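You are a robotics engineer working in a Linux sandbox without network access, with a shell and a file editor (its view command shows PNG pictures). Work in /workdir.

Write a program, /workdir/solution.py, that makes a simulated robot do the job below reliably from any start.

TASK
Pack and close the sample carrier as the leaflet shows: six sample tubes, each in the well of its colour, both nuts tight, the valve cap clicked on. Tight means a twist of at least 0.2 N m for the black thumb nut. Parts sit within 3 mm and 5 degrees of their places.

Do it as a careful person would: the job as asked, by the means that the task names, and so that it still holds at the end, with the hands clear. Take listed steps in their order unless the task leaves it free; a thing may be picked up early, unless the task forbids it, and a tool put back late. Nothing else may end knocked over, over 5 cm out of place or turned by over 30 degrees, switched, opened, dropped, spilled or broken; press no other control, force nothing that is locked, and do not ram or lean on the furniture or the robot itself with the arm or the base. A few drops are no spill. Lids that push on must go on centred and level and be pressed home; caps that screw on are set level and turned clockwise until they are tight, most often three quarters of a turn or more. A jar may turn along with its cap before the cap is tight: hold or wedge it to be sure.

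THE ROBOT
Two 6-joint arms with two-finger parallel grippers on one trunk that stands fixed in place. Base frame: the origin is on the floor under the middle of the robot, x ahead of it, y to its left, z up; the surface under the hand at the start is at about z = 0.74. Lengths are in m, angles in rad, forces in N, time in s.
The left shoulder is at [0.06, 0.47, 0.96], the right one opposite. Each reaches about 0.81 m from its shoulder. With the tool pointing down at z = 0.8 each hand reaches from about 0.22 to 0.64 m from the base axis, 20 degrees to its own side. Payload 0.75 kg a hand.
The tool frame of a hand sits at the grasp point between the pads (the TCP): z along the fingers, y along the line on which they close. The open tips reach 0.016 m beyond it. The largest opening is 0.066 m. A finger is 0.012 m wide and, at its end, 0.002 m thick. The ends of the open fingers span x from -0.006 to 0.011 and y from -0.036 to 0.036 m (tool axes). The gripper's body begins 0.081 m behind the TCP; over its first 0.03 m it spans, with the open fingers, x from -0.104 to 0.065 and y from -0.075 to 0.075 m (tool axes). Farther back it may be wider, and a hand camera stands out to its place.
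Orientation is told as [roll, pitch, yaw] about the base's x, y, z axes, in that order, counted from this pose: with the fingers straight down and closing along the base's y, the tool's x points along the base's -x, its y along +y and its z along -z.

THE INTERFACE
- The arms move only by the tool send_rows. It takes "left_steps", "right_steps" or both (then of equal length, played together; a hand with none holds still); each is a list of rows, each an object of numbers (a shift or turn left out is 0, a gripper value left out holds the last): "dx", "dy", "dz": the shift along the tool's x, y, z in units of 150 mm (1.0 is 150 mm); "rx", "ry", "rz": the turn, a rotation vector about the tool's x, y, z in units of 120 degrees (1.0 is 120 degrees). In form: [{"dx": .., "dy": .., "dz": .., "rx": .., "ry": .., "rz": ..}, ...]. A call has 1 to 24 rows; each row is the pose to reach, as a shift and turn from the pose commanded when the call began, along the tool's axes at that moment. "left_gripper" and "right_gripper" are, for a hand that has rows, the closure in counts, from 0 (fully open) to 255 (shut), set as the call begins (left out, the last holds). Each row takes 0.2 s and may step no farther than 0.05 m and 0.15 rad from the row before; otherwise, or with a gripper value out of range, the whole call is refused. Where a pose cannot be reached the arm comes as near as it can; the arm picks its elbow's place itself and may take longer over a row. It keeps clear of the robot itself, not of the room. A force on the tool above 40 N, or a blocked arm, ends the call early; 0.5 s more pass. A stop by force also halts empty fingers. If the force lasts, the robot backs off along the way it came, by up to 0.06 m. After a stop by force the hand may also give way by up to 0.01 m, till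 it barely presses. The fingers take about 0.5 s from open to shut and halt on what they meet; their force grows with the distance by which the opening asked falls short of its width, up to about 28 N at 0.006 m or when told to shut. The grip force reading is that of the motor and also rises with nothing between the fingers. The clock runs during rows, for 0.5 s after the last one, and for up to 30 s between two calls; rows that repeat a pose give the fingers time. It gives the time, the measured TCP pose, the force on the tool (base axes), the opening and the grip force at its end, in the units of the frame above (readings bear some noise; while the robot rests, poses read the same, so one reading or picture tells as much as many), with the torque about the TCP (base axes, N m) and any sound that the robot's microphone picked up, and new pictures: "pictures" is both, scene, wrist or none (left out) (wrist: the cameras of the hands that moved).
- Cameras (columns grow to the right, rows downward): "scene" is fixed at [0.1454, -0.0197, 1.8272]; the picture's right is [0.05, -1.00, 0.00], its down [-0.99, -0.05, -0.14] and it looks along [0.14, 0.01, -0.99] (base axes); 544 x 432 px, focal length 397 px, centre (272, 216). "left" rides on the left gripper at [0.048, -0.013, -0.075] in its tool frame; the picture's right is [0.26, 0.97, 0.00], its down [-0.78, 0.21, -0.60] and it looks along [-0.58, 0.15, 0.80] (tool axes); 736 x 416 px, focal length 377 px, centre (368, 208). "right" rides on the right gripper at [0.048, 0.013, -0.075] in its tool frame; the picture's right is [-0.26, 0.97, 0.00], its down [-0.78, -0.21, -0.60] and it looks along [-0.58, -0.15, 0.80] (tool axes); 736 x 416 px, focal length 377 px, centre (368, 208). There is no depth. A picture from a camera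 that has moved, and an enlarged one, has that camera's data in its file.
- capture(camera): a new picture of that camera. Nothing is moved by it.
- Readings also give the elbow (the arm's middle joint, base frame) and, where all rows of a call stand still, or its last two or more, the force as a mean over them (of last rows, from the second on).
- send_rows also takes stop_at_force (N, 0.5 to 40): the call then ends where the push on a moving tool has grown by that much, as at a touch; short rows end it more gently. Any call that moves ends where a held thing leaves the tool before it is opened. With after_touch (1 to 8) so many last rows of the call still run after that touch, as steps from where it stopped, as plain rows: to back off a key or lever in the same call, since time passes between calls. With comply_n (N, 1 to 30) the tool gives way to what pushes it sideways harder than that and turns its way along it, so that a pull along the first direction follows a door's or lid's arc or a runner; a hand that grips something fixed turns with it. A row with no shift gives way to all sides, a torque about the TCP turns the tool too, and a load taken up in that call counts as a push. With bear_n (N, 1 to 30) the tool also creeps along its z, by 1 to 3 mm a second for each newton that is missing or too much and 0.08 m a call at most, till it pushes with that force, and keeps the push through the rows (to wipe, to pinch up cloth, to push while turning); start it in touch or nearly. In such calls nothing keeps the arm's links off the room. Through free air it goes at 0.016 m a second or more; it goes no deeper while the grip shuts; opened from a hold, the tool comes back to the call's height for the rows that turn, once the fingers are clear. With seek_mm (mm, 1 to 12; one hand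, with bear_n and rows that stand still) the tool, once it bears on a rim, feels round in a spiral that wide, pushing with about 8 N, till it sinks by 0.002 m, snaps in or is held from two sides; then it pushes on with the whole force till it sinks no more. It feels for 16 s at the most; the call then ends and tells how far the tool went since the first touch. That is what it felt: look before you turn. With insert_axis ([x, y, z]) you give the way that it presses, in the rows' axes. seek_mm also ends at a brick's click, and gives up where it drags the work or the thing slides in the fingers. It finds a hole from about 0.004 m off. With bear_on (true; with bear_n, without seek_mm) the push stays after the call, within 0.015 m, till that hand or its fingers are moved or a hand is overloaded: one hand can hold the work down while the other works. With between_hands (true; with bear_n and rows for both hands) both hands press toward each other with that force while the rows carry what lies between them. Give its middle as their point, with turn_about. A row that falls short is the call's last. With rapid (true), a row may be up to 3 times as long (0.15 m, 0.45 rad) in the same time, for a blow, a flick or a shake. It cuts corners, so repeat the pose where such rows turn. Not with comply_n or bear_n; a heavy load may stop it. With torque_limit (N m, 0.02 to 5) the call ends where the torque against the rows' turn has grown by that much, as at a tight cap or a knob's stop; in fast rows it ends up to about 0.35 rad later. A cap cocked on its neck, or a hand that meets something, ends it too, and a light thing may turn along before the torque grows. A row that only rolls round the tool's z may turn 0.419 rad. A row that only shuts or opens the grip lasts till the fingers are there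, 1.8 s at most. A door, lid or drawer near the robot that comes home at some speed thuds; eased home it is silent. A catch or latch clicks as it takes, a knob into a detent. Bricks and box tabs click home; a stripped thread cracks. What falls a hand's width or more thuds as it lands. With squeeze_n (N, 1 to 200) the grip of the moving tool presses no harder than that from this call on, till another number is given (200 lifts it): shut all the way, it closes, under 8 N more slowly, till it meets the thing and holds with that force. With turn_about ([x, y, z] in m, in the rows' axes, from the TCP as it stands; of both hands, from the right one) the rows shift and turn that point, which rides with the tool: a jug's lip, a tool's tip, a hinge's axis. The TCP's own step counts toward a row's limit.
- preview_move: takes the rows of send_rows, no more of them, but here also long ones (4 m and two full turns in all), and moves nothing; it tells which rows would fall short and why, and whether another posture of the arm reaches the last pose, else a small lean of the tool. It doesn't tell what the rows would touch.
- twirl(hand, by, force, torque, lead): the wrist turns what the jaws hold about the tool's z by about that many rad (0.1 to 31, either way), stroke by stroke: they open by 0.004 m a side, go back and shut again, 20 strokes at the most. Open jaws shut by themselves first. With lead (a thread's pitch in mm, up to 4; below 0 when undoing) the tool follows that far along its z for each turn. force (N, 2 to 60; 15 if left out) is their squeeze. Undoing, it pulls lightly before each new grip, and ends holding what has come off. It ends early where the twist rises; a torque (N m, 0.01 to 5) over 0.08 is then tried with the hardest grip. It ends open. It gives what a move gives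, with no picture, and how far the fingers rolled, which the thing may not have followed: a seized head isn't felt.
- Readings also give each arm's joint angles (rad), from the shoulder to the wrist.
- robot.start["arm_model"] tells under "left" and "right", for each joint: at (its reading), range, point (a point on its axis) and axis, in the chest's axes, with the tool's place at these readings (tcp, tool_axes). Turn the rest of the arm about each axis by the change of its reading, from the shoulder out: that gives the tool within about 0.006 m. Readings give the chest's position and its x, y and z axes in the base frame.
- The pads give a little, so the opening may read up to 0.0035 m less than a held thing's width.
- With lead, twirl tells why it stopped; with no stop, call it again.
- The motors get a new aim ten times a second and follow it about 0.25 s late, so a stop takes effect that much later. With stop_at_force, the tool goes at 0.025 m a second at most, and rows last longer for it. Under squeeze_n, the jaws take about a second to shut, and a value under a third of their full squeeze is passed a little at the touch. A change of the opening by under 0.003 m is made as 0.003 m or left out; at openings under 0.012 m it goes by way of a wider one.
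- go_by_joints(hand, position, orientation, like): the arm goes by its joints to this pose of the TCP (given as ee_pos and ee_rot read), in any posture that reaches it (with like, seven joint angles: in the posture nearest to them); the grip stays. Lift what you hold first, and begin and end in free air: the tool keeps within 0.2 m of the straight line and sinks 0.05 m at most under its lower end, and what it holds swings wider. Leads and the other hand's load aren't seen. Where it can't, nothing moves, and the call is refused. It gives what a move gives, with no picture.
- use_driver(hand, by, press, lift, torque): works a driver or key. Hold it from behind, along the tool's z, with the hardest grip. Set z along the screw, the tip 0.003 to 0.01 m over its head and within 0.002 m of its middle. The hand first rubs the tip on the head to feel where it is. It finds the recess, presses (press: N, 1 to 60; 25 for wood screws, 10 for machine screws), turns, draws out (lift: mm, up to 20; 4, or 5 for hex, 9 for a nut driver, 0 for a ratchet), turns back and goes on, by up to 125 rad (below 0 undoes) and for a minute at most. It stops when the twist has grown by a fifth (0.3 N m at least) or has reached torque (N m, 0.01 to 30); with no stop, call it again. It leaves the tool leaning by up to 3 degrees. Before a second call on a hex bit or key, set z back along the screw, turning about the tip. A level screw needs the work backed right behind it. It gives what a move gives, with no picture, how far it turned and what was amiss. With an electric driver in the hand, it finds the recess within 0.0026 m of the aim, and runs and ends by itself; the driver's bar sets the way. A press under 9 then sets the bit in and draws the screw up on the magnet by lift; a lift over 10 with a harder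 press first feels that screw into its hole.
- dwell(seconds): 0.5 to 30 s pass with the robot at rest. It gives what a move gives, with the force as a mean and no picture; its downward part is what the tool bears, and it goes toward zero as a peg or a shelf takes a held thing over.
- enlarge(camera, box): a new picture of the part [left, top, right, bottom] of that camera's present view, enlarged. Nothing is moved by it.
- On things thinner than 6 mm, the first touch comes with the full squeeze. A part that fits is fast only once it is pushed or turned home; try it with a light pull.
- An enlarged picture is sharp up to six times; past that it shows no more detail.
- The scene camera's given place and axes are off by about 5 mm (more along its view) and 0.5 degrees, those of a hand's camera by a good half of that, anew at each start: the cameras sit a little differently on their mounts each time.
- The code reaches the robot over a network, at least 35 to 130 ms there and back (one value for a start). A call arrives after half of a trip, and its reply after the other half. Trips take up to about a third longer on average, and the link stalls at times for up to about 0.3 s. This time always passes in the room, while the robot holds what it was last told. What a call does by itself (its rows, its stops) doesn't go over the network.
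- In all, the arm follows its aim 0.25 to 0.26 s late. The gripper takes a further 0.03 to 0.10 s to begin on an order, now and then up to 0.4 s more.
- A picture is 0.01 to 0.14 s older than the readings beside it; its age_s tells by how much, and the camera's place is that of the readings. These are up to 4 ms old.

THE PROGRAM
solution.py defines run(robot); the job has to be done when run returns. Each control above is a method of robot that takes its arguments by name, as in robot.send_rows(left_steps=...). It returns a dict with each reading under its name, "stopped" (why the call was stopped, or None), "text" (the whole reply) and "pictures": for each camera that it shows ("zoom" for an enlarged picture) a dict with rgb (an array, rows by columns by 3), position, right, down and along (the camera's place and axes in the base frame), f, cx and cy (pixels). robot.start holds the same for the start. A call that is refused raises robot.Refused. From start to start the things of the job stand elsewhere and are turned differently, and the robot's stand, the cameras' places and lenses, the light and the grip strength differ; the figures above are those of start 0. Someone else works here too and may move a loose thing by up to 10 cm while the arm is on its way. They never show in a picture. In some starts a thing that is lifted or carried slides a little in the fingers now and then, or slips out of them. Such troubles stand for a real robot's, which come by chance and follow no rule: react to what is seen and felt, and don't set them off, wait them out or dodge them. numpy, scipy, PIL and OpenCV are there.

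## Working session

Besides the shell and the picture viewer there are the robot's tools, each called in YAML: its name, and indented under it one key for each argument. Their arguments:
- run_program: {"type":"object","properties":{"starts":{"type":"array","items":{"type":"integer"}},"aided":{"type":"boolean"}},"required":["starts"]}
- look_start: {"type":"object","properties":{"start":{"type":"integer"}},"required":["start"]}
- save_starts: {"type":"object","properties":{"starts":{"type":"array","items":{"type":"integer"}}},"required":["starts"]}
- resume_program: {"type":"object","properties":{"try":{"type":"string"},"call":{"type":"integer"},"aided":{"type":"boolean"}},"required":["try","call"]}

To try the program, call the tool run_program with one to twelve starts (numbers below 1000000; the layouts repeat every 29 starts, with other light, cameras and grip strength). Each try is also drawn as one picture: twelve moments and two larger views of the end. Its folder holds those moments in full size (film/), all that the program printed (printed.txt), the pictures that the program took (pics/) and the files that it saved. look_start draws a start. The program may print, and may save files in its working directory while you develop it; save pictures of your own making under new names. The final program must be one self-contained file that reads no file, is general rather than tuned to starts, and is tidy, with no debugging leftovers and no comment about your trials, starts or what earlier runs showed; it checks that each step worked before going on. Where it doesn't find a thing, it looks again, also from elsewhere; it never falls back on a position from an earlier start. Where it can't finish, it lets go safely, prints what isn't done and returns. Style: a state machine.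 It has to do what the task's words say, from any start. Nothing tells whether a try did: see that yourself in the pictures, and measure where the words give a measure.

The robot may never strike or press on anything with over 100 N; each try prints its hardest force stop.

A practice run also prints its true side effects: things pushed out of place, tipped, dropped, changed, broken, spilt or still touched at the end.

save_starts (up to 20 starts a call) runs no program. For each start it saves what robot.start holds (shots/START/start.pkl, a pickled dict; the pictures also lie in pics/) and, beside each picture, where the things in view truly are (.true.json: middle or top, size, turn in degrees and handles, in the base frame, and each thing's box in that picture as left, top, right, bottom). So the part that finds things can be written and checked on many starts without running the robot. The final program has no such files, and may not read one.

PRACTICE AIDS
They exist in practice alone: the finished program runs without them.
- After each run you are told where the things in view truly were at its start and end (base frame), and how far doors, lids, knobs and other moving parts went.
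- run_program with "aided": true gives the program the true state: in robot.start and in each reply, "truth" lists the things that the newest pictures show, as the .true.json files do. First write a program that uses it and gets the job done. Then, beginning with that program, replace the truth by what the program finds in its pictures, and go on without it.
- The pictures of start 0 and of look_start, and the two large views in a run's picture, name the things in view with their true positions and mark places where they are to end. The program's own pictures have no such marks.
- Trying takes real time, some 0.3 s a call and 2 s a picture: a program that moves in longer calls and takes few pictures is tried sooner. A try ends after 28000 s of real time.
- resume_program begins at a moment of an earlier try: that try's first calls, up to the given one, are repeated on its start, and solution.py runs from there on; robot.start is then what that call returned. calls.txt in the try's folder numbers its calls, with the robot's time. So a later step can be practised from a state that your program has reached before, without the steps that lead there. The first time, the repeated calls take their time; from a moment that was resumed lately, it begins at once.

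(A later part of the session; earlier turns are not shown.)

run_program:
  starts: [116,117,118,119,120,121,122,123,124,125,126,127]
  aided: true

```text
start 116: the program ran to its end; ended at 139 s after 82 calls; force stops 0; side effects: none; picture: runs/028_start116/film.png
truly, at the start (base frame, m): carrier base middle [0.45, 0.095, 0.759], turned -89.0 degrees; gasket ring middle [0.308, 0.365, 0.753], turned -83.0 degrees; desiccant cartridge middle [0.57, -0.062, 0.782], turned 62.0 degrees; keeper disc middle [0.29, -0.192, 0.75], turned 50.0 degrees; carrier bell middle [0.505, 0.36, 0.801], turned -104.0 degrees; red sample tube middle [0.64, -0.261, 0.771], turned 172.0 degrees; yellow sample tube middle [0.452, -0.057, 0.771], turned -57.0 degrees; green sample tube middle [0.588, -0.016, 0.771], turned 6.0 degrees; blue sample tube middle [0.323, -0.033, 0.771], turned 40.0 degrees; white sample tube middle [0.589, -0.176, 0.771], turned -116.0 degrees; orange sample tube middle [0.337, 0.066, 0.771], turned -87.0 degrees; black thumb nut middle [0.268, 0.039, 0.747], turned 22.0 degrees; black thumb nut middle [0.569, 0.103, 0.747], turned 38.0 degrees; valve cap middle [0.306, 0.132, 0.748], turned 32.0 degrees; purple sample tube middle [0.459, -0.231, 0.775], turned -61.0 degrees; sample holder middle [0.485, -0.165, 0.749], turned -90.0 degrees
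truly, at the end (base frame, m): carrier base middle [0.45, 0.095, 0.759], turned -89.0 degrees; gasket ring middle [0.308, 0.365, 0.753], turned -83.0 degrees; desiccant cartridge middle [0.57, -0.062, 0.782], turned 62.0 degrees; keeper disc middle [0.29, -0.192, 0.75], turned 50.0 degrees; carrier bell middle [0.505, 0.36, 0.801], turned -104.0 degrees; red sample tube middle [0.64, -0.261, 0.771], turned 172.0 degrees; yellow sample tube middle [0.452, -0.057, 0.771], turned -57.0 degrees; green sample tube middle [0.588, -0.016, 0.771], turned 6.0 degrees; white sample tube middle [0.589, -0.176, 0.771], turned -116.0 degrees; orange sample tube middle [0.337, 0.066, 0.771], turned -87.0 degrees; black thumb nut middle [0.569, 0.103, 0.747], turned 38.0 degrees; gasket rest middle [0.308, 0.365, 0.745], turned -83.0 degrees; purple sample tube middle [0.459, -0.231, 0.775], turned -61.0 degrees
survey margin 0.45999999999999996 -0.13353893153614005
survey margin 0.52 -0.42404716301178624
survey margin 0.58 -0.42404716301178624
survey margin 0.64 -0.42404716301178624
survey margin 0.7 -0.42404716301178624
resid [0.52 0.42 0.6  0.48 0.47 0.54] base [1.95 2.49 0.   0.   0.   0.15] t 138.5

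start 117: the program ran to its end; ended at 117 s after 81 calls; force stops 0; side effects: none; picture: runs/028_start117/film.png
truly, at the start (base frame, m): carrier base middle [0.45, 0.09, 0.759], turned -90.0 degrees; gasket ring middle [0.32, 0.331, 0.753], turned -91.0 degrees; desiccant cartridge middle [0.328, 0.009, 0.782], turned -124.0 degrees; keeper disc middle [0.352, -0.314, 0.75], turned -60.0 degrees; carrier bell middle [0.499, 0.374, 0.801], turned -108.0 degrees; red sample tube middle [0.372, -0.204, 0.771], turned -45.0 degrees; yellow sample tube middle [0.592, 0.086, 0.771], turned 78.0 degrees; green sample tube middle [0.58, 0.004, 0.771], turned 167.0 degrees; blue sample tube middle [0.578, -0.057, 0.771], turned -19.0 degrees; white sample tube middle [0.652, -0.137, 0.771], turned -172.0 degrees; orange sample tube middle [0.59, -0.195, 0.771], turned 143.0 degrees; black thumb nut middle [0.304, 0.092, 0.747], turned -165.0 degrees; black thumb nut middle [0.312, 0.455, 0.747], turned -119.0 degrees; valve cap middle [0.233, 0.134, 0.748], turned -162.0 degrees; purple sample tube middle [0.459, -0.231, 0.775], turned -61.0 degrees; gasket rest middle [0.32, 0.331, 0.745], turned -91.0 degrees
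truly, at the end (base frame, m): carrier base middle [0.45, 0.09, 0.759], turned -90.0 degrees; gasket ring middle [0.32, 0.331, 0.753], turned -91.0 degrees; desiccant cartridge middle [0.328, 0.009, 0.782], turned -124.0 degrees; keeper disc middle [0.352, -0.314, 0.75], turned -60.0 degrees; carrier bell middle [0.499, 0.374, 0.801], turned -108.0 degrees; red sample tube middle [0.372, -0.204, 0.771], turned -45.0 degrees; yellow sample tube middle [0.592, 0.086, 0.771], turned 78.0 degrees; green sample tube middle [0.58, 0.004, 0.771], turned 167.0 degrees; blue sample tube middle [0.578, -0.057, 0.771], turned -19.0 degrees; white sample tube middle [0.652, -0.137, 0.771], turned -172.0 degrees; orange sample tube middle [0.59, -0.195, 0.771], turned 143.0 degrees; black thumb nut middle [0.304, 0.092, 0.747], turned -165.0 degrees; black thumb nut middle [0.312, 0.455, 0.747], turned -119.0 degrees; valve cap middle [0.233, 0.134, 0.748], turned -162.0 degrees; gasket rest middle [0.32, 0.331, 0.745], turned -91.0 degrees; purple sample tube middle [0.459, -0.231, 0.775], turned -61.0 degrees
survey margin 0.45999999999999996 -0.13159369160776213
survey margin 0.52 -0.42404716301178624
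survey margin 0.58 -0.42404716301178624
survey margin 0.64 -0.42404716301178624
survey margin 0.7 -0.42404716301178624
bad sight right 0.0 0
bad sight right 0.0 0
bad sight right 0.0 0
bad sight right 0.0 0
bad sight right 0.0 0
bad sight right 0.0 0
resid [2.31 1.53 1.39 0.25 0.78 1.28] base [  3.74 -13.6    0.     0.     0.    -0.36] t 116.5

start 118: the program ran to its end; ended at 145 s after 81 calls; force stops 0; side effects: none; picture: runs/028_start118/film.png
truly, at the start (base frame, m): carrier base middle [0.438, 0.2, 0.759], turned -96.0 degrees; gasket ring middle [0.337, 0.475, 0.753], turned -78.0 degrees; desiccant cartridge middle [0.579, 0.136, 0.782], turned -150.0 degrees; keeper disc middle [0.328, -0.059, 0.75], turned -90.0 degrees; carrier bell middle [0.51, 0.46, 0.801], turned -96.0 degrees; red sample tube middle [0.414, -0.047, 0.771], turned 127.0 degrees; yellow sample tube middle [0.538, -0.202, 0.771], turned 164.0 degrees; green sample tube middle [0.365, -0.142, 0.771], turned 139.0 degrees; blue sample tube middle [0.556, 0.283, 0.771], turned 38.0 degrees; white sample tube middle [0.414, 0.044, 0.771], turned 122.0 degrees; orange sample tube middle [0.567, -0.258, 0.771], turned 122.0 degrees; black thumb nut middle [0.249, 0.302, 0.747], turned 139.0 degrees; black thumb nut middle [0.26, 0.048, 0.747], turned -140.0 degrees; valve cap middle [0.48, 0.052, 0.748], turned 25.0 degrees; purple sample tube middle [0.459, -0.131, 0.775], turned -61.0 degrees; sample holder middle [0.485, -0.065, 0.749], turned -90.0 degrees
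truly, at the end (base frame, m): carrier base middle [0.438, 0.2, 0.759], turned -96.0 degrees; gasket ring middle [0.337, 0.475, 0.753], turned -78.0 degrees; desiccant cartridge middle [0.579, 0.136, 0.782], turned -150.0 degrees; keeper disc middle [0.328, -0.059, 0.75], turned -90.0 degrees; carrier bell middle [0.51, 0.46, 0.801], turned -96.0 degrees; red sample tube middle [0.414, -0.047, 0.771], turned 127.0 degrees; yellow sample tube middle [0.538, -0.202, 0.771], turned 164.0 degrees; blue sample tube middle [0.556, 0.283, 0.771], turned 38.0 degrees; white sample tube middle [0.414, 0.044, 0.771], turned 122.0 degrees; black thumb nut middle [0.249, 0.302, 0.747], turned 139.0 degrees; black thumb nut middle [0.26, 0.048, 0.747], turned -140.0 degrees; valve cap middle [0.48, 0.052, 0.748], turned 25.0 degrees; gasket rest middle [0.337, 0.475, 0.745], turned -78.0 degrees
survey margin 0.45999999999999996 -0.12844022146724599
survey margin 0.52 -0.42404716301178624
survey margin 0.58 -0.42404716301178624
survey margin 0.64 -0.42404716301178624
survey margin 0.7 -0.42404716301178624
resid [0.96 0.94 0.62 0.38 0.33 0.74] base [-2.96 -1.7   0.    0.    0.   -0.16] t 144.9

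start 119: the program ran to its end; ended at 133 s after 79 calls; force stops 0; side effects: none; picture: runs/028_start119/film.png
truly, at the start (base frame, m): carrier base middle [0.476, 0.185, 0.759], turned -105.0 degrees; gasket ring middle [0.351, 0.457, 0.753], turned -98.0 degrees; desiccant cartridge middle [0.642, -0.129, 0.782], turned -60.0 degrees; keeper disc middle [0.394, -0.037, 0.75], turned -79.0 degrees; carrier bell middle [0.534, 0.474, 0.801], turned -81.0 degrees; red sample tube middle [0.645, 0.062, 0.771], turned 11.0 degrees; yellow sample tube middle [0.604, -0.214, 0.771], turned -95.0 degrees; green sample tube middle [0.644, 0.126, 0.771], turned 101.0 degrees; blue sample tube middle [0.439, -0.16, 0.771], turned 168.0 degrees; white sample tube middle [0.295, 0.111, 0.771], turned -173.0 degrees; orange sample tube middle [0.385, -0.167, 0.771], turned -171.0 degrees; black thumb nut middle [0.402, 0.347, 0.747], turned -27.0 degrees; black thumb nut middle [0.613, 0.308, 0.747], turned 118.0 degrees; valve cap middle [0.351, 0.086, 0.748], turned -152.0 degrees; purple sample tube middle [0.509, -0.131, 0.775], turned -61.0 degrees; sample holder middle [0.535, -0.065, 0.749], turned -90.0 degrees
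truly, at the end (base frame, m): carrier base middle [0.476, 0.185, 0.759], turned -105.0 degrees; gasket ring middle [0.351, 0.457, 0.753], turned -98.0 degrees; desiccant cartridge middle [0.642, -0.129, 0.782], turned -60.0 degrees; keeper disc middle [0.394, -0.037, 0.75], turned -79.0 degrees; carrier bell middle [0.534, 0.474, 0.801], turned -81.0 degrees; red sample tube middle [0.645, 0.062, 0.771], turned 11.0 degrees; yellow sample tube middle [0.604, -0.214, 0.771], turned -95.0 degrees; green sample tube middle [0.644, 0.126, 0.771], turned 101.0 degrees; blue sample tube middle [0.439, -0.16, 0.771], turned 168.0 degrees; white sample tube middle [0.295, 0.111, 0.771], turned -173.0 degrees; orange sample tube middle [0.385, -0.167, 0.771], turned -171.0 degrees; black thumb nut middle [0.402, 0.347, 0.747], turned -27.0 degrees; black thumb nut middle [0.613, 0.308, 0.747], turned 118.0 degrees; valve cap middle [0.351, 0.086, 0.748], turned -152.0 degrees; gasket rest middle [0.351, 0.457, 0.745], turned -98.0 degrees
survey margin 0.45999999999999996 -0.12687152876982122
survey margin 0.52 -0.42404716301178624
survey margin 0.58 -0.42404716301178624
survey margin 0.64 -0.42404716301178624
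survey margin 0.7 -0.42404716301178624
resid [4.06 2.72 1.84 0.82 0.89 1.08] base [-3.79 -8.7   0.    0.    0.    1.05] t 132.7

start 120: the program ran to its end; ended at 132 s after 82 calls; force stops 0; side effects: none; picture: runs/028_start120/film.png
truly, at the start (base frame, m): carrier base middle [0.5, 0.04, 0.759], turned -90.0 degrees; gasket ring middle [0.392, 0.327, 0.753], turned -75.0 degrees; keeper disc middle [0.401, -0.317, 0.75], turned -108.0 degrees; carrier bell middle [0.567, 0.34, 0.801], turned -85.0 degrees; red sample tube middle [0.502, -0.419, 0.771], turned 94.0 degrees; yellow sample tube middle [0.524, -0.145, 0.771], turned 22.0 degrees; green sample tube middle [0.706, -0.319, 0.771], turned 151.0 degrees; blue sample tube middle [0.372, 0.027, 0.771], turned -153.0 degrees; white sample tube middle [0.303, -0.195, 0.771], turned 57.0 degrees; orange sample tube middle [0.368, -0.182, 0.771], turned 174.0 degrees; black thumb nut middle [0.363, 0.105, 0.747], turned -7.0 degrees; black thumb nut middle [0.292, 0.196, 0.747], turned -124.0 degrees; purple sample tube middle [0.559, -0.256, 0.775], turned -64.0 degrees; sample holder middle [0.588, -0.192, 0.749], turned -93.0 degrees; gasket rest middle [0.392, 0.327, 0.745], turned -75.0 degrees
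truly, at the end (base frame, m): carrier base middle [0.5, 0.04, 0.759], turned -90.0 degrees; gasket ring middle [0.392, 0.327, 0.753], turned -75.0 degrees; desiccant cartridge middle [0.62, -0.059, 0.782], turned -136.0 degrees; keeper disc middle [0.401, -0.317, 0.75], turned -108.0 degrees; carrier bell middle [0.567, 0.34, 0.801], turned -85.0 degrees; red sample tube middle [0.502, -0.419, 0.771], turned 94.0 degrees; yellow sample tube middle [0.524, -0.145, 0.771], turned 22.0 degrees; green sample tube middle [0.706, -0.319, 0.771], turned 151.0 degrees; blue sample tube middle [0.372, 0.027, 0.771], turned -153.0 degrees; white sample tube middle [0.303, -0.195, 0.771], turned 57.0 degrees; orange sample tube middle [0.368, -0.182, 0.771], turned 174.0 degrees; black thumb nut middle [0.363, 0.105, 0.747], turned -7.0 degrees; black thumb nut middle [0.292, 0.196, 0.747], turned -124.0 degrees; valve cap middle [0.359, -0.084, 0.748], turned -154.0 degrees; gasket rest middle [0.392, 0.327, 0.745], turned -75.0 degrees
survey margin 0.45999999999999996 -0.10926207582744074
survey margin 0.52 -0.42404716301178624
survey margin 0.58 -0.42404716301178624
survey margin 0.64 -0.42404716301178624
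survey margin 0.7 -0.42404716301178624
resid [0.58 0.73 0.66 0.3  0.4  0.54] base [ 0.35  1.85  0.    0.    0.   -0.12] t 132.2

start 121: the program ran to its end; ended at 129 s after 79 calls; force stops 0; side effects: none; picture: runs/028_start121/film.png
truly, at the start (base frame, m): carrier base middle [0.605, 0.187, 0.759], turned -102.0 degrees; gasket ring middle [0.405, 0.483, 0.753], turned -81.0 degrees; desiccant cartridge middle [0.688, -0.089, 0.782], turned 117.0 degrees; keeper disc middle [0.396, 0.045, 0.75], turned -28.0 degrees; carrier bell middle [0.611, 0.513, 0.801], turned -83.0 degrees; red sample tube middle [0.65, -0.23, 0.771], turned 9.0 degrees; yellow sample tube middle [0.431, -0.187, 0.771], turned -142.0 degrees; green sample tube middle [0.702, -0.198, 0.771], turned -61.0 degrees; blue sample tube middle [0.584, -0.209, 0.771], turned -161.0 degrees; white sample tube middle [0.403, -0.096, 0.771], turned -135.0 degrees; orange sample tube middle [0.349, -0.057, 0.771], turned 45.0 degrees; black thumb nut middle [0.47, 0.324, 0.747], turned -93.0 degrees; black thumb nut middle [0.371, 0.375, 0.747], turned 145.0 degrees; valve cap middle [0.475, 0.182, 0.748], turned 139.0 degrees; gasket rest middle [0.405, 0.483, 0.745], turned -81.0 degrees; purple sample tube middle [0.559, -0.131, 0.775], turned -61.0 degrees
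truly, at the end (base frame, m): carrier base middle [0.605, 0.187, 0.759], turned -102.0 degrees; gasket ring middle [0.405, 0.483, 0.753], turned -81.0 degrees; desiccant cartridge middle [0.688, -0.089, 0.782], turned 117.0 degrees; keeper disc middle [0.396, 0.045, 0.75], turned -28.0 degrees; carrier bell middle [0.611, 0.513, 0.801], turned -83.0 degrees; red sample tube middle [0.65, -0.23, 0.771], turned 9.0 degrees; yellow sample tube middle [0.431, -0.187, 0.771], turned -142.0 degrees; green sample tube middle [0.702, -0.198, 0.771], turned -61.0 degrees; blue sample tube middle [0.584, -0.209, 0.771], turned -161.0 degrees; white sample tube middle [0.403, -0.096, 0.771], turned -135.0 degrees; orange sample tube middle [0.349, -0.057, 0.771], turned 45.0 degrees; black thumb nut middle [0.47, 0.324, 0.747], turned -93.0 degrees; black thumb nut middle [0.371, 0.375, 0.747], turned 145.0 degrees; valve cap middle [0.475, 0.182, 0.748], turned 139.0 degrees; gasket rest middle [0.405, 0.483, 0.745], turned -81.0 degrees
survey margin 0.45999999999999996 -0.1245420014468519
survey margin 0.52 -0.42404716301178624
survey margin 0.58 -0.42404716301178624
survey margin 0.64 -0.42404716301178624
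survey margin 0.7 -0.42404716301178624
resid [0.89 1.24 1.19 0.51 0.57 0.64] base [ 0.85  4.44  0.    0.    0.   -0.39] t 129.0

start 122: the program ran to its end; ended at 133 s after 80 calls; force stops 0; side effects: none; picture: runs/028_start122/film.png
truly, at the start (base frame, m): carrier base middle [0.407, 0.098, 0.759], turned 159.0 degrees; gasket ring middle [0.237, 0.374, 0.753], turned -86.0 degrees; desiccant cartridge middle [0.197, 0.169, 0.782], turned -12.0 degrees; keeper disc middle [0.29, -0.075, 0.75], turned -90.0 degrees; carrier bell middle [0.444, 0.484, 0.801], turned -94.0 degrees; red sample tube middle [0.197, -0.174, 0.771], turned -40.0 degrees; blue sample tube middle [0.52, -0.109, 0.771], turned -92.0 degrees; white sample tube middle [0.578, -0.236, 0.771], turned 44.0 degrees; orange sample tube middle [0.528, -0.044, 0.771], turned 131.0 degrees; black thumb nut middle [0.41, 0.289, 0.747], turned 107.0 degrees; black thumb nut middle [0.497, 0.264, 0.747], turned -92.0 degrees; purple sample tube middle [0.409, -0.181, 0.775], turned -61.0 degrees; gasket rest middle [0.237, 0.374, 0.745], turned -86.0 degrees; sample holder middle [0.435, -0.115, 0.749], turned -90.0 degrees; sample carrier leaflet middle [0.68, 0.07, 0.873], turned -86.0 degrees
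truly, at the end (base frame, m): carrier base middle [0.407, 0.098, 0.759], turned 159.0 degrees; gasket ring middle [0.237, 0.374, 0.753], turned -86.0 degrees; desiccant cartridge middle [0.197, 0.169, 0.782], turned -12.0 degrees; keeper disc middle [0.29, -0.075, 0.75], turned -90.0 degrees; carrier bell middle [0.444, 0.484, 0.801], turned -94.0 degrees; green sample tube middle [0.19, -0.032, 0.771], turned 121.0 degrees; white sample tube middle [0.578, -0.236, 0.771], turned 44.0 degrees; black thumb nut middle [0.41, 0.289, 0.747], turned 107.0 degrees; black thumb nut middle [0.497, 0.264, 0.747], turned -92.0 degrees; gasket rest middle [0.237, 0.374, 0.745], turned -86.0 degrees
survey margin 0.45999999999999996 -0.11928669014954396
survey margin 0.52 -0.42404716301178624
survey margin 0.58 -0.42404716301178624
survey margin 0.64 -0.42404716301178624
survey margin 0.7 -0.42404716301178624
resid [0.81 0.85 0.63 0.39 0.35 0.49] base [4.64 1.22 0.   0.   0.   0.16] t 133.2

start 123: the program ran to its end; ended at 140 s after 80 calls; force stops 0; side effects: none; picture: runs/028_start123/film.png
truly, at the start (base frame, m): carrier base middle [0.455, 0.162, 0.759], turned -91.0 degrees; gasket ring middle [0.304, 0.369, 0.753], turned -72.0 degrees; desiccant cartridge middle [0.314, 0.045, 0.782], turned 43.0 degrees; keeper disc middle [0.329, -0.078, 0.75], turned 10.0 degrees; carrier bell middle [0.502, 0.465, 0.801], turned -72.0 degrees; red sample tube middle [0.267, 0.141, 0.771], turned 61.0 degrees; yellow sample tube middle [0.568, -0.262, 0.771], turned 41.0 degrees; green sample tube middle [0.581, -0.105, 0.771], turned 173.0 degrees; blue sample tube middle [0.553, 0.012, 0.771], turned 2.0 degrees; white sample tube middle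 [0.323, -0.169, 0.771], turned -4.0 degrees; orange sample tube middle [0.586, 0.146, 0.771], turned 177.0 degrees; black thumb nut middle [0.586, 0.209, 0.747], turned 39.0 degrees; black thumb nut middle [0.319, 0.181, 0.747], turned 170.0 degrees; valve cap middle [0.248, 0.205, 0.748], turned 6.0 degrees; purple sample tube middle [0.459, -0.181, 0.775], turned -61.0 degrees; sample holder middle [0.485, -0.115, 0.749], turned -90.0 degrees
truly, at the end (base frame, m): carrier base middle [0.455, 0.162, 0.759], turned -91.0 degrees; gasket ring middle [0.304, 0.369, 0.753], turned -72.0 degrees; keeper disc middle [0.329, -0.078, 0.75], turned 10.0 degrees; carrier bell middle [0.502, 0.465, 0.801], turned -72.0 degrees; yellow sample tube middle [0.568, -0.262, 0.771], turned 41.0 degrees; green sample tube middle [0.581, -0.105, 0.771], turned 173.0 degrees; blue sample tube middle [0.553, 0.012, 0.771], turned 2.0 degrees; white sample tube middle [0.323, -0.169, 0.771], turned -4.0 degrees; orange sample tube middle [0.586, 0.146, 0.771], turned 177.0 degrees; black thumb nut middle [0.586, 0.209, 0.747], turned 39.0 degrees; black thumb nut middle [0.319, 0.181, 0.747], turned 170.0 degrees; gasket rest middle [0.304, 0.369, 0.745], turned -72.0 degrees; purple sample tube middle [0.459, -0.181, 0.775], turned -61.0 degrees
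survey margin 0.45999999999999996 -0.1201955916801617
survey margin 0.52 -0.42404716301178624
survey margin 0.58 -0.42404716301178624
survey margin 0.64 -0.42404716301178624
survey margin 0.7 -0.42404716301178624
resid [0.97 0.65 0.55 0.28 0.36 0.39] base [-3.01 -1.18  0.    0.    0.   -0.06] t 140.3

start 124: the program ran to its end; ended at 139 s after 82 calls; force stops 0; side effects: none; picture: runs/028_start124/film.png
truly, at the start (base frame, m): carrier base middle [0.446, 0.071, 0.759], turned -88.0 degrees; gasket ring middle [0.313, 0.284, 0.753], turned -74.0 degrees; desiccant cartridge middle [0.38, -0.249, 0.782], turned 60.0 degrees; keeper disc middle [0.284, -0.182, 0.75], turned 29.0 degrees; carrier bell middle [0.494, 0.366, 0.801], turned -104.0 degrees; red sample tube middle [0.667, -0.228, 0.771], turned 50.0 degrees; yellow sample tube middle [0.653, -0.143, 0.771], turned -39.0 degrees; green sample tube middle [0.557, 0.194, 0.771], turned -172.0 degrees; blue sample tube middle [0.559, -0.335, 0.771], turned -61.0 degrees; white sample tube middle [0.585, 0.053, 0.771], turned -156.0 degrees; orange sample tube middle [0.553, -0.142, 0.771], turned 123.0 degrees; black thumb nut middle [0.331, 0.076, 0.747], turned -97.0 degrees; black thumb nut middle [0.312, 0.176, 0.747], turned -107.0 degrees; valve cap middle [0.286, 0.035, 0.748], turned -48.0 degrees; gasket rest middle [0.313, 0.284, 0.745], turned -74.0 degrees; purple sample tube middle [0.459, -0.231, 0.775], turned -61.0 degrees
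truly, at the end (base frame, m): carrier base middle [0.446, 0.071, 0.759], turned -88.0 degrees; gasket ring middle [0.313, 0.284, 0.753], turned -74.0 degrees; desiccant cartridge middle [0.38, -0.249, 0.782], turned 60.0 degrees; keeper disc middle [0.284, -0.182, 0.75], turned 29.0 degrees; carrier bell middle [0.494, 0.366, 0.801], turned -104.0 degrees; yellow sample tube middle [0.653, -0.143, 0.771], turned -39.0 degrees; green sample tube middle [0.557, 0.194, 0.771], turned -172.0 degrees; blue sample tube middle [0.559, -0.335, 0.771], turned -61.0 degrees; white sample tube middle [0.585, 0.053, 0.771], turned -156.0 degrees; orange sample tube middle [0.553, -0.142, 0.771], turned 123.0 degrees; black thumb nut middle [0.331, 0.076, 0.747], turned -97.0 degrees; black thumb nut middle [0.312, 0.176, 0.747], turned -107.0 degrees; valve cap middle [0.286, 0.035, 0.748], turned -48.0 degrees; gasket rest middle [0.313, 0.284, 0.745], turned -74.0 degrees; purple sample tube middle [0.459, -0.231, 0.775], turned -61.0 degrees
survey margin 0.45999999999999996 -0.12046168052148887
survey margin 0.52 -0.42404716301178624
survey margin 0.58 -0.42404716301178624
survey margin 0.64 -0.42404716301178624
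survey margin 0.7 -0.42404716301178624
resid [0.99 1.25 0.97 0.48 0.45 0.56] base [ 3.25 -4.8   0.    0.    0.   -0.59] t 139.3

start 125: the program ran to its end; ended at 129 s after 79 calls; force stops 0; side effects: none; picture: runs/028_start125/film.png
truly, at the start (base frame, m): carrier base middle [0.588, 0.157, 0.759], turned -90.0 degrees; gasket ring middle [0.438, 0.472, 0.753], turned -101.0 degrees; desiccant cartridge middle [0.63, -0.013, 0.782], turned 140.0 degrees; keeper disc middle [0.335, -0.064, 0.75], turned -82.0 degrees; carrier bell middle [0.654, 0.555, 0.801], turned 47.0 degrees; red sample tube middle [0.445, -0.156, 0.771], turned -110.0 degrees; yellow sample tube middle [0.41, 0.066, 0.771], turned -89.0 degrees; green sample tube middle [0.573, -0.217, 0.771], turned 114.0 degrees; blue sample tube middle [0.298, 0.118, 0.771], turned 158.0 degrees; white sample tube middle [0.35, 0.104, 0.771], turned -163.0 degrees; orange sample tube middle [0.441, 0.12, 0.771], turned -170.0 degrees; black thumb nut middle [0.469, 0.355, 0.747], turned -101.0 degrees; black thumb nut middle [0.317, 0.245, 0.747], turned -101.0 degrees; valve cap middle [0.53, 0.33, 0.748], turned 85.0 degrees; purple sample tube middle [0.509, -0.131, 0.775], turned -61.0 degrees; sample holder middle [0.535, -0.065, 0.749], turned -90.0 degrees
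truly, at the end (base frame, m): carrier base middle [0.588, 0.157, 0.759], turned -90.0 degrees; gasket ring middle [0.438, 0.472, 0.753], turned -101.0 degrees; desiccant cartridge middle [0.63, -0.013, 0.782], turned 140.0 degrees; keeper disc middle [0.335, -0.064, 0.75], turned -82.0 degrees; carrier bell middle [0.654, 0.555, 0.801], turned 47.0 degrees; red sample tube middle [0.445, -0.156, 0.771], turned -110.0 degrees; yellow sample tube middle [0.41, 0.066, 0.771], turned -89.0 degrees; green sample tube middle [0.573, -0.217, 0.771], turned 114.0 degrees; blue sample tube middle [0.298, 0.118, 0.771], turned 158.0 degrees; orange sample tube middle [0.441, 0.12, 0.771], turned -170.0 degrees; black thumb nut middle [0.469, 0.355, 0.747], turned -101.0 degrees; black thumb nut middle [0.317, 0.245, 0.747], turned -101.0 degrees; valve cap middle [0.53, 0.33, 0.748], turned 85.0 degrees; gasket rest middle [0.438, 0.472, 0.745], turned -101.0 degrees
survey margin 0.45999999999999996 -0.13175302700891978
survey margin 0.52 -0.42404716301178624
survey margin 0.58 -0.42404716301178624
survey margin 0.64 -0.42404716301178624
survey margin 0.7 -0.42404716301178624
resid [1.03 1.05 0.64 0.39 0.61 0.55] base [ 0.01 -3.72  0.    0.    0.    0.56] t 129.1

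start 126: the program ran to its end; ended at 132 s after 80 calls; force stops 0; side effects: none; picture: runs/028_start126/film.png
truly, at the start (base frame, m): carrier base middle [0.461, 0.262, 0.759], turned -94.0 degrees; gasket ring middle [0.328, 0.465, 0.753], turned -90.0 degrees; desiccant cartridge middle [0.404, 0.05, 0.782], turned -19.0 degrees; keeper disc middle [0.289, 0.116, 0.75], turned -47.0 degrees; carrier bell middle [0.507, 0.594, 0.801], turned -82.0 degrees; red sample tube middle [0.636, -0.095, 0.771], turned -166.0 degrees; yellow sample tube middle [0.356, -0.084, 0.771], turned 74.0 degrees; green sample tube middle [0.542, 0.444, 0.771], turned -82.0 degrees; blue sample tube middle [0.355, 0.265, 0.771], turned -88.0 degrees; white sample tube middle [0.488, -0.117, 0.771], turned -139.0 degrees; orange sample tube middle [0.587, 0.059, 0.771], turned 6.0 degrees; black thumb nut middle [0.294, 0.32, 0.747], turned -128.0 degrees; black thumb nut middle [0.589, 0.199, 0.747], turned -120.0 degrees; valve cap middle [0.391, 0.097, 0.748], turned 25.0 degrees; purple sample tube middle [0.459, -0.031, 0.775], turned -61.0 degrees; sample holder middle [0.485, 0.035, 0.749], turned -90.0 degrees
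truly, at the end (base frame, m): carrier base middle [0.461, 0.262, 0.759], turned -94.0 degrees; gasket ring middle [0.328, 0.465, 0.753], turned -90.0 degrees; keeper disc middle [0.289, 0.116, 0.75], turned -47.0 degrees; carrier bell middle [0.507, 0.594, 0.801], turned -82.0 degrees; red sample tube middle [0.636, -0.095, 0.771], turned -166.0 degrees; yellow sample tube middle [0.356, -0.084, 0.771], turned 74.0 degrees; green sample tube middle [0.542, 0.444, 0.771], turned -82.0 degrees; blue sample tube middle [0.355, 0.265, 0.771], turned -88.0 degrees; orange sample tube middle [0.587, 0.059, 0.771], turned 6.0 degrees; black thumb nut middle [0.294, 0.32, 0.747], turned -128.0 degrees; black thumb nut middle [0.589, 0.199, 0.747], turned -120.0 degrees; gasket rest middle [0.328, 0.465, 0.745], turned -90.0 degrees
survey margin 0.45999999999999996 -0.12773780446972915
survey margin 0.52 -0.42404716301178624
survey margin 0.58 -0.42404716301178624
survey margin 0.64 -0.42404716301178624
survey margin 0.7 -0.42404716301178624
resid [1.7  0.61 0.75 0.49 0.68 0.46] base [ 1.4  -2.91  0.    0.    0.    0.51] t 132.1

start 127: the program ran to its end; ended at 133 s after 80 calls; force stops 0; side effects: none; picture: runs/028_start127/film.png
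truly, at the start (base frame, m): carrier base middle [0.496, 0.062, 0.759], turned -89.0 degrees; gasket ring middle [0.342, 0.298, 0.753], turned -88.0 degrees; desiccant cartridge middle [0.313, -0.064, 0.782], turned 88.0 degrees; keeper disc middle [0.338, -0.219, 0.75], turned 104.0 degrees; carrier bell middle [0.634, 0.362, 0.801], turned -16.0 degrees; red sample tube middle [0.686, -0.244, 0.771], turned 44.0 degrees; yellow sample tube middle [0.396, -0.095, 0.771], turned -172.0 degrees; green sample tube middle [0.434, -0.152, 0.771], turned 34.0 degrees; blue sample tube middle [0.531, -0.087, 0.771], turned 64.0 degrees; white sample tube middle [0.651, -0.147, 0.771], turned -74.0 degrees; orange sample tube middle [0.446, -0.221, 0.771], turned -178.0 degrees; black thumb nut middle [0.31, 0.185, 0.747], turned -57.0 degrees; black thumb nut middle [0.339, 0.132, 0.747], turned -135.0 degrees; valve cap middle [0.358, 0.067, 0.748], turned 90.0 degrees; purple sample tube middle [0.509, -0.281, 0.775], turned -61.0 degrees; sample holder middle [0.535, -0.215, 0.749], turned -90.0 degrees
truly, at the end (base frame, m): carrier base middle [0.496, 0.062, 0.759], turned -89.0 degrees; gasket ring middle [0.342, 0.298, 0.753], turned -88.0 degrees; desiccant cartridge middle [0.313, -0.064, 0.782], turned 88.0 degrees; keeper disc middle [0.338, -0.219, 0.75], turned 104.0 degrees; carrier bell middle [0.634, 0.362, 0.801], turned -16.0 degrees; red sample tube middle [0.686, -0.244, 0.771], turned 44.0 degrees; yellow sample tube middle [0.396, -0.095, 0.771], turned -172.0 degrees; green sample tube middle [0.434, -0.152, 0.771], turned 34.0 degrees; blue sample tube middle [0.531, -0.087, 0.771], turned 64.0 degrees; white sample tube middle [0.651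, -0.147, 0.771], turned -74.0 degrees; orange sample tube middle [0.446, -0.221, 0.771], turned -178.0 degrees; black thumb nut middle [0.31, 0.185, 0.747], turned -57.0 degrees; black thumb nut middle [0.339, 0.132, 0.747], turned -135.0 degrees; valve cap middle [0.358, 0.067, 0.748], turned 90.0 degrees; gasket rest middle [0.342, 0.298, 0.745], turned -88.0 degrees; purple sample tube middle [0.509, -0.281, 0.775], turned -61.0 degrees
survey margin 0.45999999999999996 -0.1202740617310083
survey margin 0.52 -0.42404716301178624
survey margin 0.58 -0.42404716301178624
survey margin 0.64 -0.42404716301178624
survey margin 0.7 -0.42404716301178624
resid [0.69 0.63 0.78 0.35 0.49 0.46] base [ 0.68  1.14  0.    0.    0.   -0.44] t 132.9
```

```bash
cd /workdir && ls && wc -l src/*.py exp/dev.py && cat mk.sh && cat src/a_head.py src/b_arm.py
```

```text
__pycache__
exp
lay.py
mk.sh
mont.py
pics
reach.py
runs
sheet.py
shots
solution.py
src
start0
truth.json
v
  103 src/a_head.py
  227 src/b_arm.py
  245 src/c_vision.py
  211 src/d_parts.py
  107 src/e_eyes.py
  132 src/f_plan.py
  205 src/g_hand.py
  106 exp/dev.py
 1336 total
cat src/[a-h]_*.py exp/dev.py exp/$1.py > solution.py; python3 -m py_compile solution.py
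"""Packs and closes the sample carrier with two soft six-joint arms."""
from dataclasses import dataclass, field

import cv2
import numpy as np
from scipy.optimize import least_squares
from scipy.spatial.transform import Rotation

MM = 0.001
DEG = np.pi / 180
TABLE = 0.74
X, Y, Z = np.eye(3)


class Setback(Exception):
    """A step did not work, but may be tried again."""


class GiveUp(Exception):
    """The job cannot be finished."""


# ---------------------------------------------------------------- rigid motions (4 x 4 matrices)

def shift(x=0.0, y=0.0, z=0.0):
    pose = np.eye(4)
    pose[:3, 3] = x, y, z
    return pose


def turn(vector):
    pose = np.eye(4)
    pose[:3, :3] = cv2.Rodrigues(np.asarray(vector, float))[0]
    return pose


def twist(six):
    return shift(*six[:3]) @ turn(six[3:])


def untwist(pose):
    return np.r_[pose[:3, 3], Rotation.from_matrix(pose[:3, :3]).as_rotvec()]


def inv(pose):
    back = np.eye(4)
    back[:3, :3] = pose[:3, :3].T
    back[:3, 3] = -pose[:3, 3] @ pose[:3, :3]
    return back


def carry(pose, points):
    return np.asarray(points) @ pose[:3, :3].T + pose[:3, 3]


def blend(first, second, share):
    return first @ twist(share * untwist(inv(first) @ second))


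def upright(place, yaw=0.0):
    return shift(*place) @ turn(Z * yaw)


def yaw_of(pose):
    return np.arctan2(pose[1, 0], pose[0, 0])


def wrapped(angle, period=2 * np.pi):
    return (angle + period / 2) % period - period / 2


def spun(pose, angle, centre=None):
    """The pose turned about an upright axis through the centre, or through its own origin."""
    centre = pose[:3, 3] if centre is None else centre
    return upright(centre, angle) @ shift(*-centre) @ pose


def tilt_of(pose):
    return np.arccos(np.clip(pose[2, 2], -1, 1))


def pointing(heading, lean=0.0):
    """Tool with its fingers down, leaning toward the heading; the camera is then underneath."""
    return turn(Z * heading) @ turn(Y * (np.pi - lean))


def unit(vectors):
    return vectors / (np.linalg.norm(vectors, axis=-1, keepdims=True) + 1e-12)


def spokes(angles):
    angles = np.asarray(angles, float)
    return np.stack([np.cos(angles), np.sin(angles), np.zeros_like(angles)], -1)


def flat(vector):
    return float(np.hypot(vector[0], vector[1]))


def around(place, radius, below=0.0, above=0.0):
    ring = np.asarray(place) + radius * spokes(np.arange(8) * np.pi / 4)
    return np.r_[ring - Z * below, ring + Z * above]


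# ---------------------------------------------------------------- the arms

ELBOW = np.array([0.05955, 0.0, 0.3])
UPPER_ARM, ELBOW_OFFSET = np.linalg.norm(ELBOW), np.arctan2(ELBOW[0], ELBOW[2])
FOREARM, HAND = 0.3, 0.1997
JOINT_LOW = np.array([-2.2, -1.7, 0.62, -1.5, 0.22, -2.9])
JOINT_HIGH = np.array([2.2, 1.15, 2.7, 1.5, 2.1, 2.9])
SHAKE_LOOSE = np.array([0.004, 0, 0, 0.008, 0.006, 0.012])
FULL_GAP = 0.066
DOWN = turn(Y * np.pi)
ERROR_SIZES = np.r_[[1.2 * DEG] * 3, [3 * DEG] * 3, [4 * MM] * 3, [0.4 * DEG] * 3, [4 * MM] * 3, [0.3 * DEG] * 3]


def links(q):
    upper = turn(Z * q[0]) @ turn(Y * q[1])
    fore = upper @ shift(*ELBOW) @ turn(Y * q[2])
    wrist = fore @ shift(z=FOREARM) @ turn(Z * q[3])
    return upper, fore, wrist, wrist @ turn(Y * q[4]) @ turn(Z * q[5]) @ shift(z=HAND)


def forward(q):
    return links(q)[3]


def inverse(pose):
    wrist = pose[:3, 3] - HAND * pose[:3, 2]
    bend = np.arccos(np.clip((wrist @ wrist - UPPER_ARM ** 2 - FOREARM ** 2) / (2 * UPPER_ARM * FOREARM), -1, 1))
    slope = np.arctan2(flat(wrist), wrist[2]) - np.arctan2(FOREARM * np.sin(bend), UPPER_ARM + FOREARM * np.cos(bend))
    swing = np.arctan2(wrist[1], wrist[0])
    rest = (turn(Y * -(slope + bend)) @ turn(Z * -swing) @ pose)[:3, :3]
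    return np.array([swing, slope - ELBOW_OFFSET, bend + ELBOW_OFFSET, np.arctan2(rest[1, 2], rest[0, 2]),
                     np.arccos(np.clip(rest[2, 2], -1, 1)), np.arctan2(rest[2, 1], -rest[2, 0])])


def joint_axes(q):
    upper, fore, wrist, tool = links(q)
    axes = np.array([Z, upper[:3, 1], upper[:3, 1], fore[:3, 2], wrist[:3, 1], tool[:3, 2]])
    return axes, np.array([0 * Z, 0 * Z, fore[:3, 3]] + [wrist[:3, 3]] * 3), tool


def sag_and_friction(q, load):
    """How far each soft joint hangs past its aim, and how far it trails it while it moves."""
    axes, pivots, tool = joint_axes(q)
    masses = [(0.8, 0.7 * pivots[2], 2), (0.55, pivots[2] + 0.14 * axes[3], 3), (0.15, pivots[3], 3),
              (0.75, carry(tool, [-0.015, 0, -0.11]), 6), (load, tool[:3, 3], 6)]
    torque = np.zeros(6)
    for mass, centre, borne_by in masses:
        arm = centre - pivots[:borne_by]
        torque[:borne_by] += 9.81 * mass * (arm[:, 0] * axes[:borne_by, 1] - arm[:, 1] * axes[:borne_by, 0])
    friction = np.array([6.0, 1.6, 4.5, 2.5, 3.0, 6.0]) + np.array([0, 1.55, 1.55, 0, 0, 0]) * abs(torque)
    return torque * [0, 2.9, 3.0, 8, 8, 0] / 1000, friction / 1000


class Arm:
    """One arm. Poses are true ones: the errors of its readings are learnt from pictures."""

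    def __init__(self, link, side):
        self.link, self.side = link, side
        self.sign = 1 if side == 'left' else -1
        self.shoulder = np.array([0.06, 0.47 * self.sign, 0.96])
        self.errors = np.zeros(18)
        self.ordered = None
        self.way = np.zeros(6)
        self.trim = np.zeros(6)
        self.load = 0.0
        self.goal = self.pose
        self.told_lens = inv(self.pose) @ camera_pose(link.reply['pictures'][side])

    @property
    def q(self):
        """Joint readings, sharpened with the finer reading of the tool's place."""
        reply = self.link.reply
        q = np.array(reply[self.side + '_joint angles'])[[0, 1, 3, 4, 5, 6]] * np.where([1, 0, 0, 1, 0, 1], -self.sign, 1)
        axes, pivots, tool = joint_axes(q)
        lever = np.cross(axes, tool[:3, 3] - pivots)
        miss = reply[self.side + '_ee_pos'] - self.shoulder - tool[:3, 3]
        return q + np.linalg.solve(lever @ lever.T + 0.04 * np.eye(6), lever @ miss)

    @property
    def pose(self):
        return self.tool_at(self.q)

    @property
    def gap(self):
        return self.link.reply[self.side + '_finger_gap']

    def mount(self, errors):
        return shift(*self.shoulder) @ twist(errors[6:12])

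    def tool_at(self, q, errors=None):
        errors = self.errors if errors is None else errors
        return self.mount(errors) @ forward(q + errors[:6])

    def lens(self, errors=None):
        """The hand camera in the tool's frame."""
        return self.told_lens @ twist((self.errors if errors is None else errors)[12:])

    def joints(self, pose):
        return inverse(inv(self.mount(self.errors)) @ pose) - self.errors[:6]

    def margin(self, pose):
        """How far the pose is inside the joints' useful range (rad); below zero it is out of reach."""
        q = self.joints(pose)
        return float(np.minimum(q - JOINT_LOW, JOINT_HIGH - q).min())

    def link_blocks(self):
        """Points round the upper arm and round the forearm."""
        joints = joint_axes(self.q + self.errors[:6])[1][1:4] + self.shoulder
        ball = 0.042 * np.r_[spokes(np.arange(6) * 60 * DEG), [Z, -Z]]
        return [np.r_[first + ball, second + ball] for first, second in zip(joints, joints[1:])]

    def heading_to(self, place):
        return np.arctan2(place[1] - self.shoulder[1], place[0] - self.shoulder[0])

    def as_read(self, q):
        return shift(*self.shoulder) @ forward(q)

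    def jump(self, pose):
        """Goes through free air to a pose, which also tells anew what the motors are aiming at."""
        q = self.joints(pose)
        aim = self.as_read(q - sag_and_friction(q, self.load)[0])
        self.link.call('go_by_joints', hand=self.side, position=aim[:3, 3].tolist(),
                       orientation=Rotation.from_matrix((aim @ inv(DOWN))[:3, :3]).as_euler('xyz').tolist())
        self.ordered, self.goal, self.way, self.trim = aim, pose, np.zeros(6), np.zeros(6)

    def send(self, aims, **options):
        """Plays poses (as the readings would give them) as rows."""
        rows, last = [], self.ordered
        for aim in aims:
            step = untwist(inv(last) @ aim)
            count = int(max(np.linalg.norm(step[:3]) / 0.048, np.linalg.norm(step[3:]) / 0.145)) + 1
            rows += [blend(last, aim, (i + 1) / count) for i in range(count)]
            last = aim
        while rows:
            steps = [untwist(inv(self.ordered) @ row) / np.repeat([0.15, 120 * DEG], 3) for row in rows[:24]]
            count = next((i for i, step in enumerate(steps) if np.linalg.norm(step[3:]) > 1), len(steps))
            options[self.side + '_steps'] = [dict(zip(('dx', 'dy', 'dz', 'rx', 'ry', 'rz'), step.tolist()))
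                                             for step in steps[:count]]
            reply = self.link.call('send_rows', **options)
            self.ordered, rows = rows[count - 1], rows[count:]
            if reply['stopped']:
                self.ordered = self.as_read(self.q)
                self.goal, self.way = self.pose, np.zeros(6)
                return reply['stopped']
        return None

    def aims_for(self, path):
        """Leads each joint along a list of joint angles by its sag and its friction."""
        aims, last = [], self.joints(self.goal)
        for q in path:
            self.way = np.clip(self.way + (q - last) / 0.0015, -1, 1)
            sag, friction = sag_and_friction(q, self.load)
            aims.append(self.as_read(q - sag + self.way * friction + self.trim))
            last = q
        self.goal = self.tool_at(last)
        return aims

    def straight(self, last, poses, pace):
        """Joint angles along straight lines through the poses, pace metres apart, the last ones twice."""
        path = []
        for pose in poses:
            step = untwist(inv(last) @ pose)
            count = int(max(np.linalg.norm(step[:3]) / pace, np.linalg.norm(step[3:]) / 0.12)) + 1
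            path += [self.joints(blend(last, pose, (i + 1) / count)) for i in range(count)]
            last = pose
        return path + path[-1:]

    def line(self, *poses, pace=0.02, **options):
        return self.send(self.aims_for(self.straight(self.goal, poses, pace)), **options)

    def swing(self, pose, pace=0.035):
        """A long move, eased at both ends: straight if the arm can do that, else by the joints."""
        first, last = self.joints(self.goal), self.joints(pose)
        count = int(1.2 * max(np.linalg.norm(pose[:3, 3] - self.goal[:3, 3]) / pace, abs(last - first).max() / 0.13)) + 2
        shares = np.linspace(0, 1, count + 1)[1:]
        shares -= 0.08 * np.sin(2 * np.pi * shares)
        by_joints = (last - first) @ [1, 0, 0, 0, 0, -1]
        spin = by_joints + wrapped(yaw_of(pose @ inv(self.goal)) - by_joints)
        unspun = spun(pose, -spin)
        poses = [spun(blend(self.goal, unspun, share), share * spin) for share in shares]
        path = np.array([self.joints(step) for step in poses])
        if min(map(self.margin, poses)) < -0.08 or abs(np.diff([first, *path], axis=0)).max() > 0.3:
            path = first + shares[:, None] * (last - first)
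        self.trim = np.zeros(6)
        return self.send(self.aims_for([*path, last]))

    def miss(self, point):
        """How far a point that rides with the tool is from where it was sent."""
        return carry(self.pose, point) - carry(self.goal, point)

    def settle(self, pose, points, tolerance, rise=0.008):
        """Comes down to the pose until the points that ride with the tool are that near their places.

        The joints stick, so each try starts afresh from a little way off in all of them.
        """
        for attempt in range(6):
            away = self.joints(shift(z=rise) @ pose) + SHAKE_LOOSE
            self.send(self.aims_for([away] * 2 + self.straight(self.tool_at(away), [pose], 0.004)))
            miss = max(flat(self.miss(point)) for point in points)
            print('   settle', self.miss(points[0]) * 1000, (self.q - self.joints(pose)) * 1000)
            if miss < tolerance * (1 + attempt / 4):
                break
            self.trim += (0.9 if attempt == 0 else 0.5) * np.clip(self.joints(pose) - self.q, -0.015, 0.015)
        return miss

    def grip(self, gap, rows=4, **options):
        options[self.side + '_gripper'] = int(round(255 * np.clip(1 - gap / FULL_GAP, 0, 1)))
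        self.send([self.ordered] * rows, **options)
        return self.gap


class Link:
    """The calls to the robot, and its latest readings."""

    def __init__(self, robot):
        self.robot, self.reply = robot, robot.start

    def call(self, name, **arguments):
        try:
            reply = getattr(self.robot, name)(**arguments)
        except self.robot.Refused as refusal:
            raise Setback(f'{name} was refused: {refusal}')
        if 'left_ee_pos' in reply:
            self.reply = reply
        return reply
```

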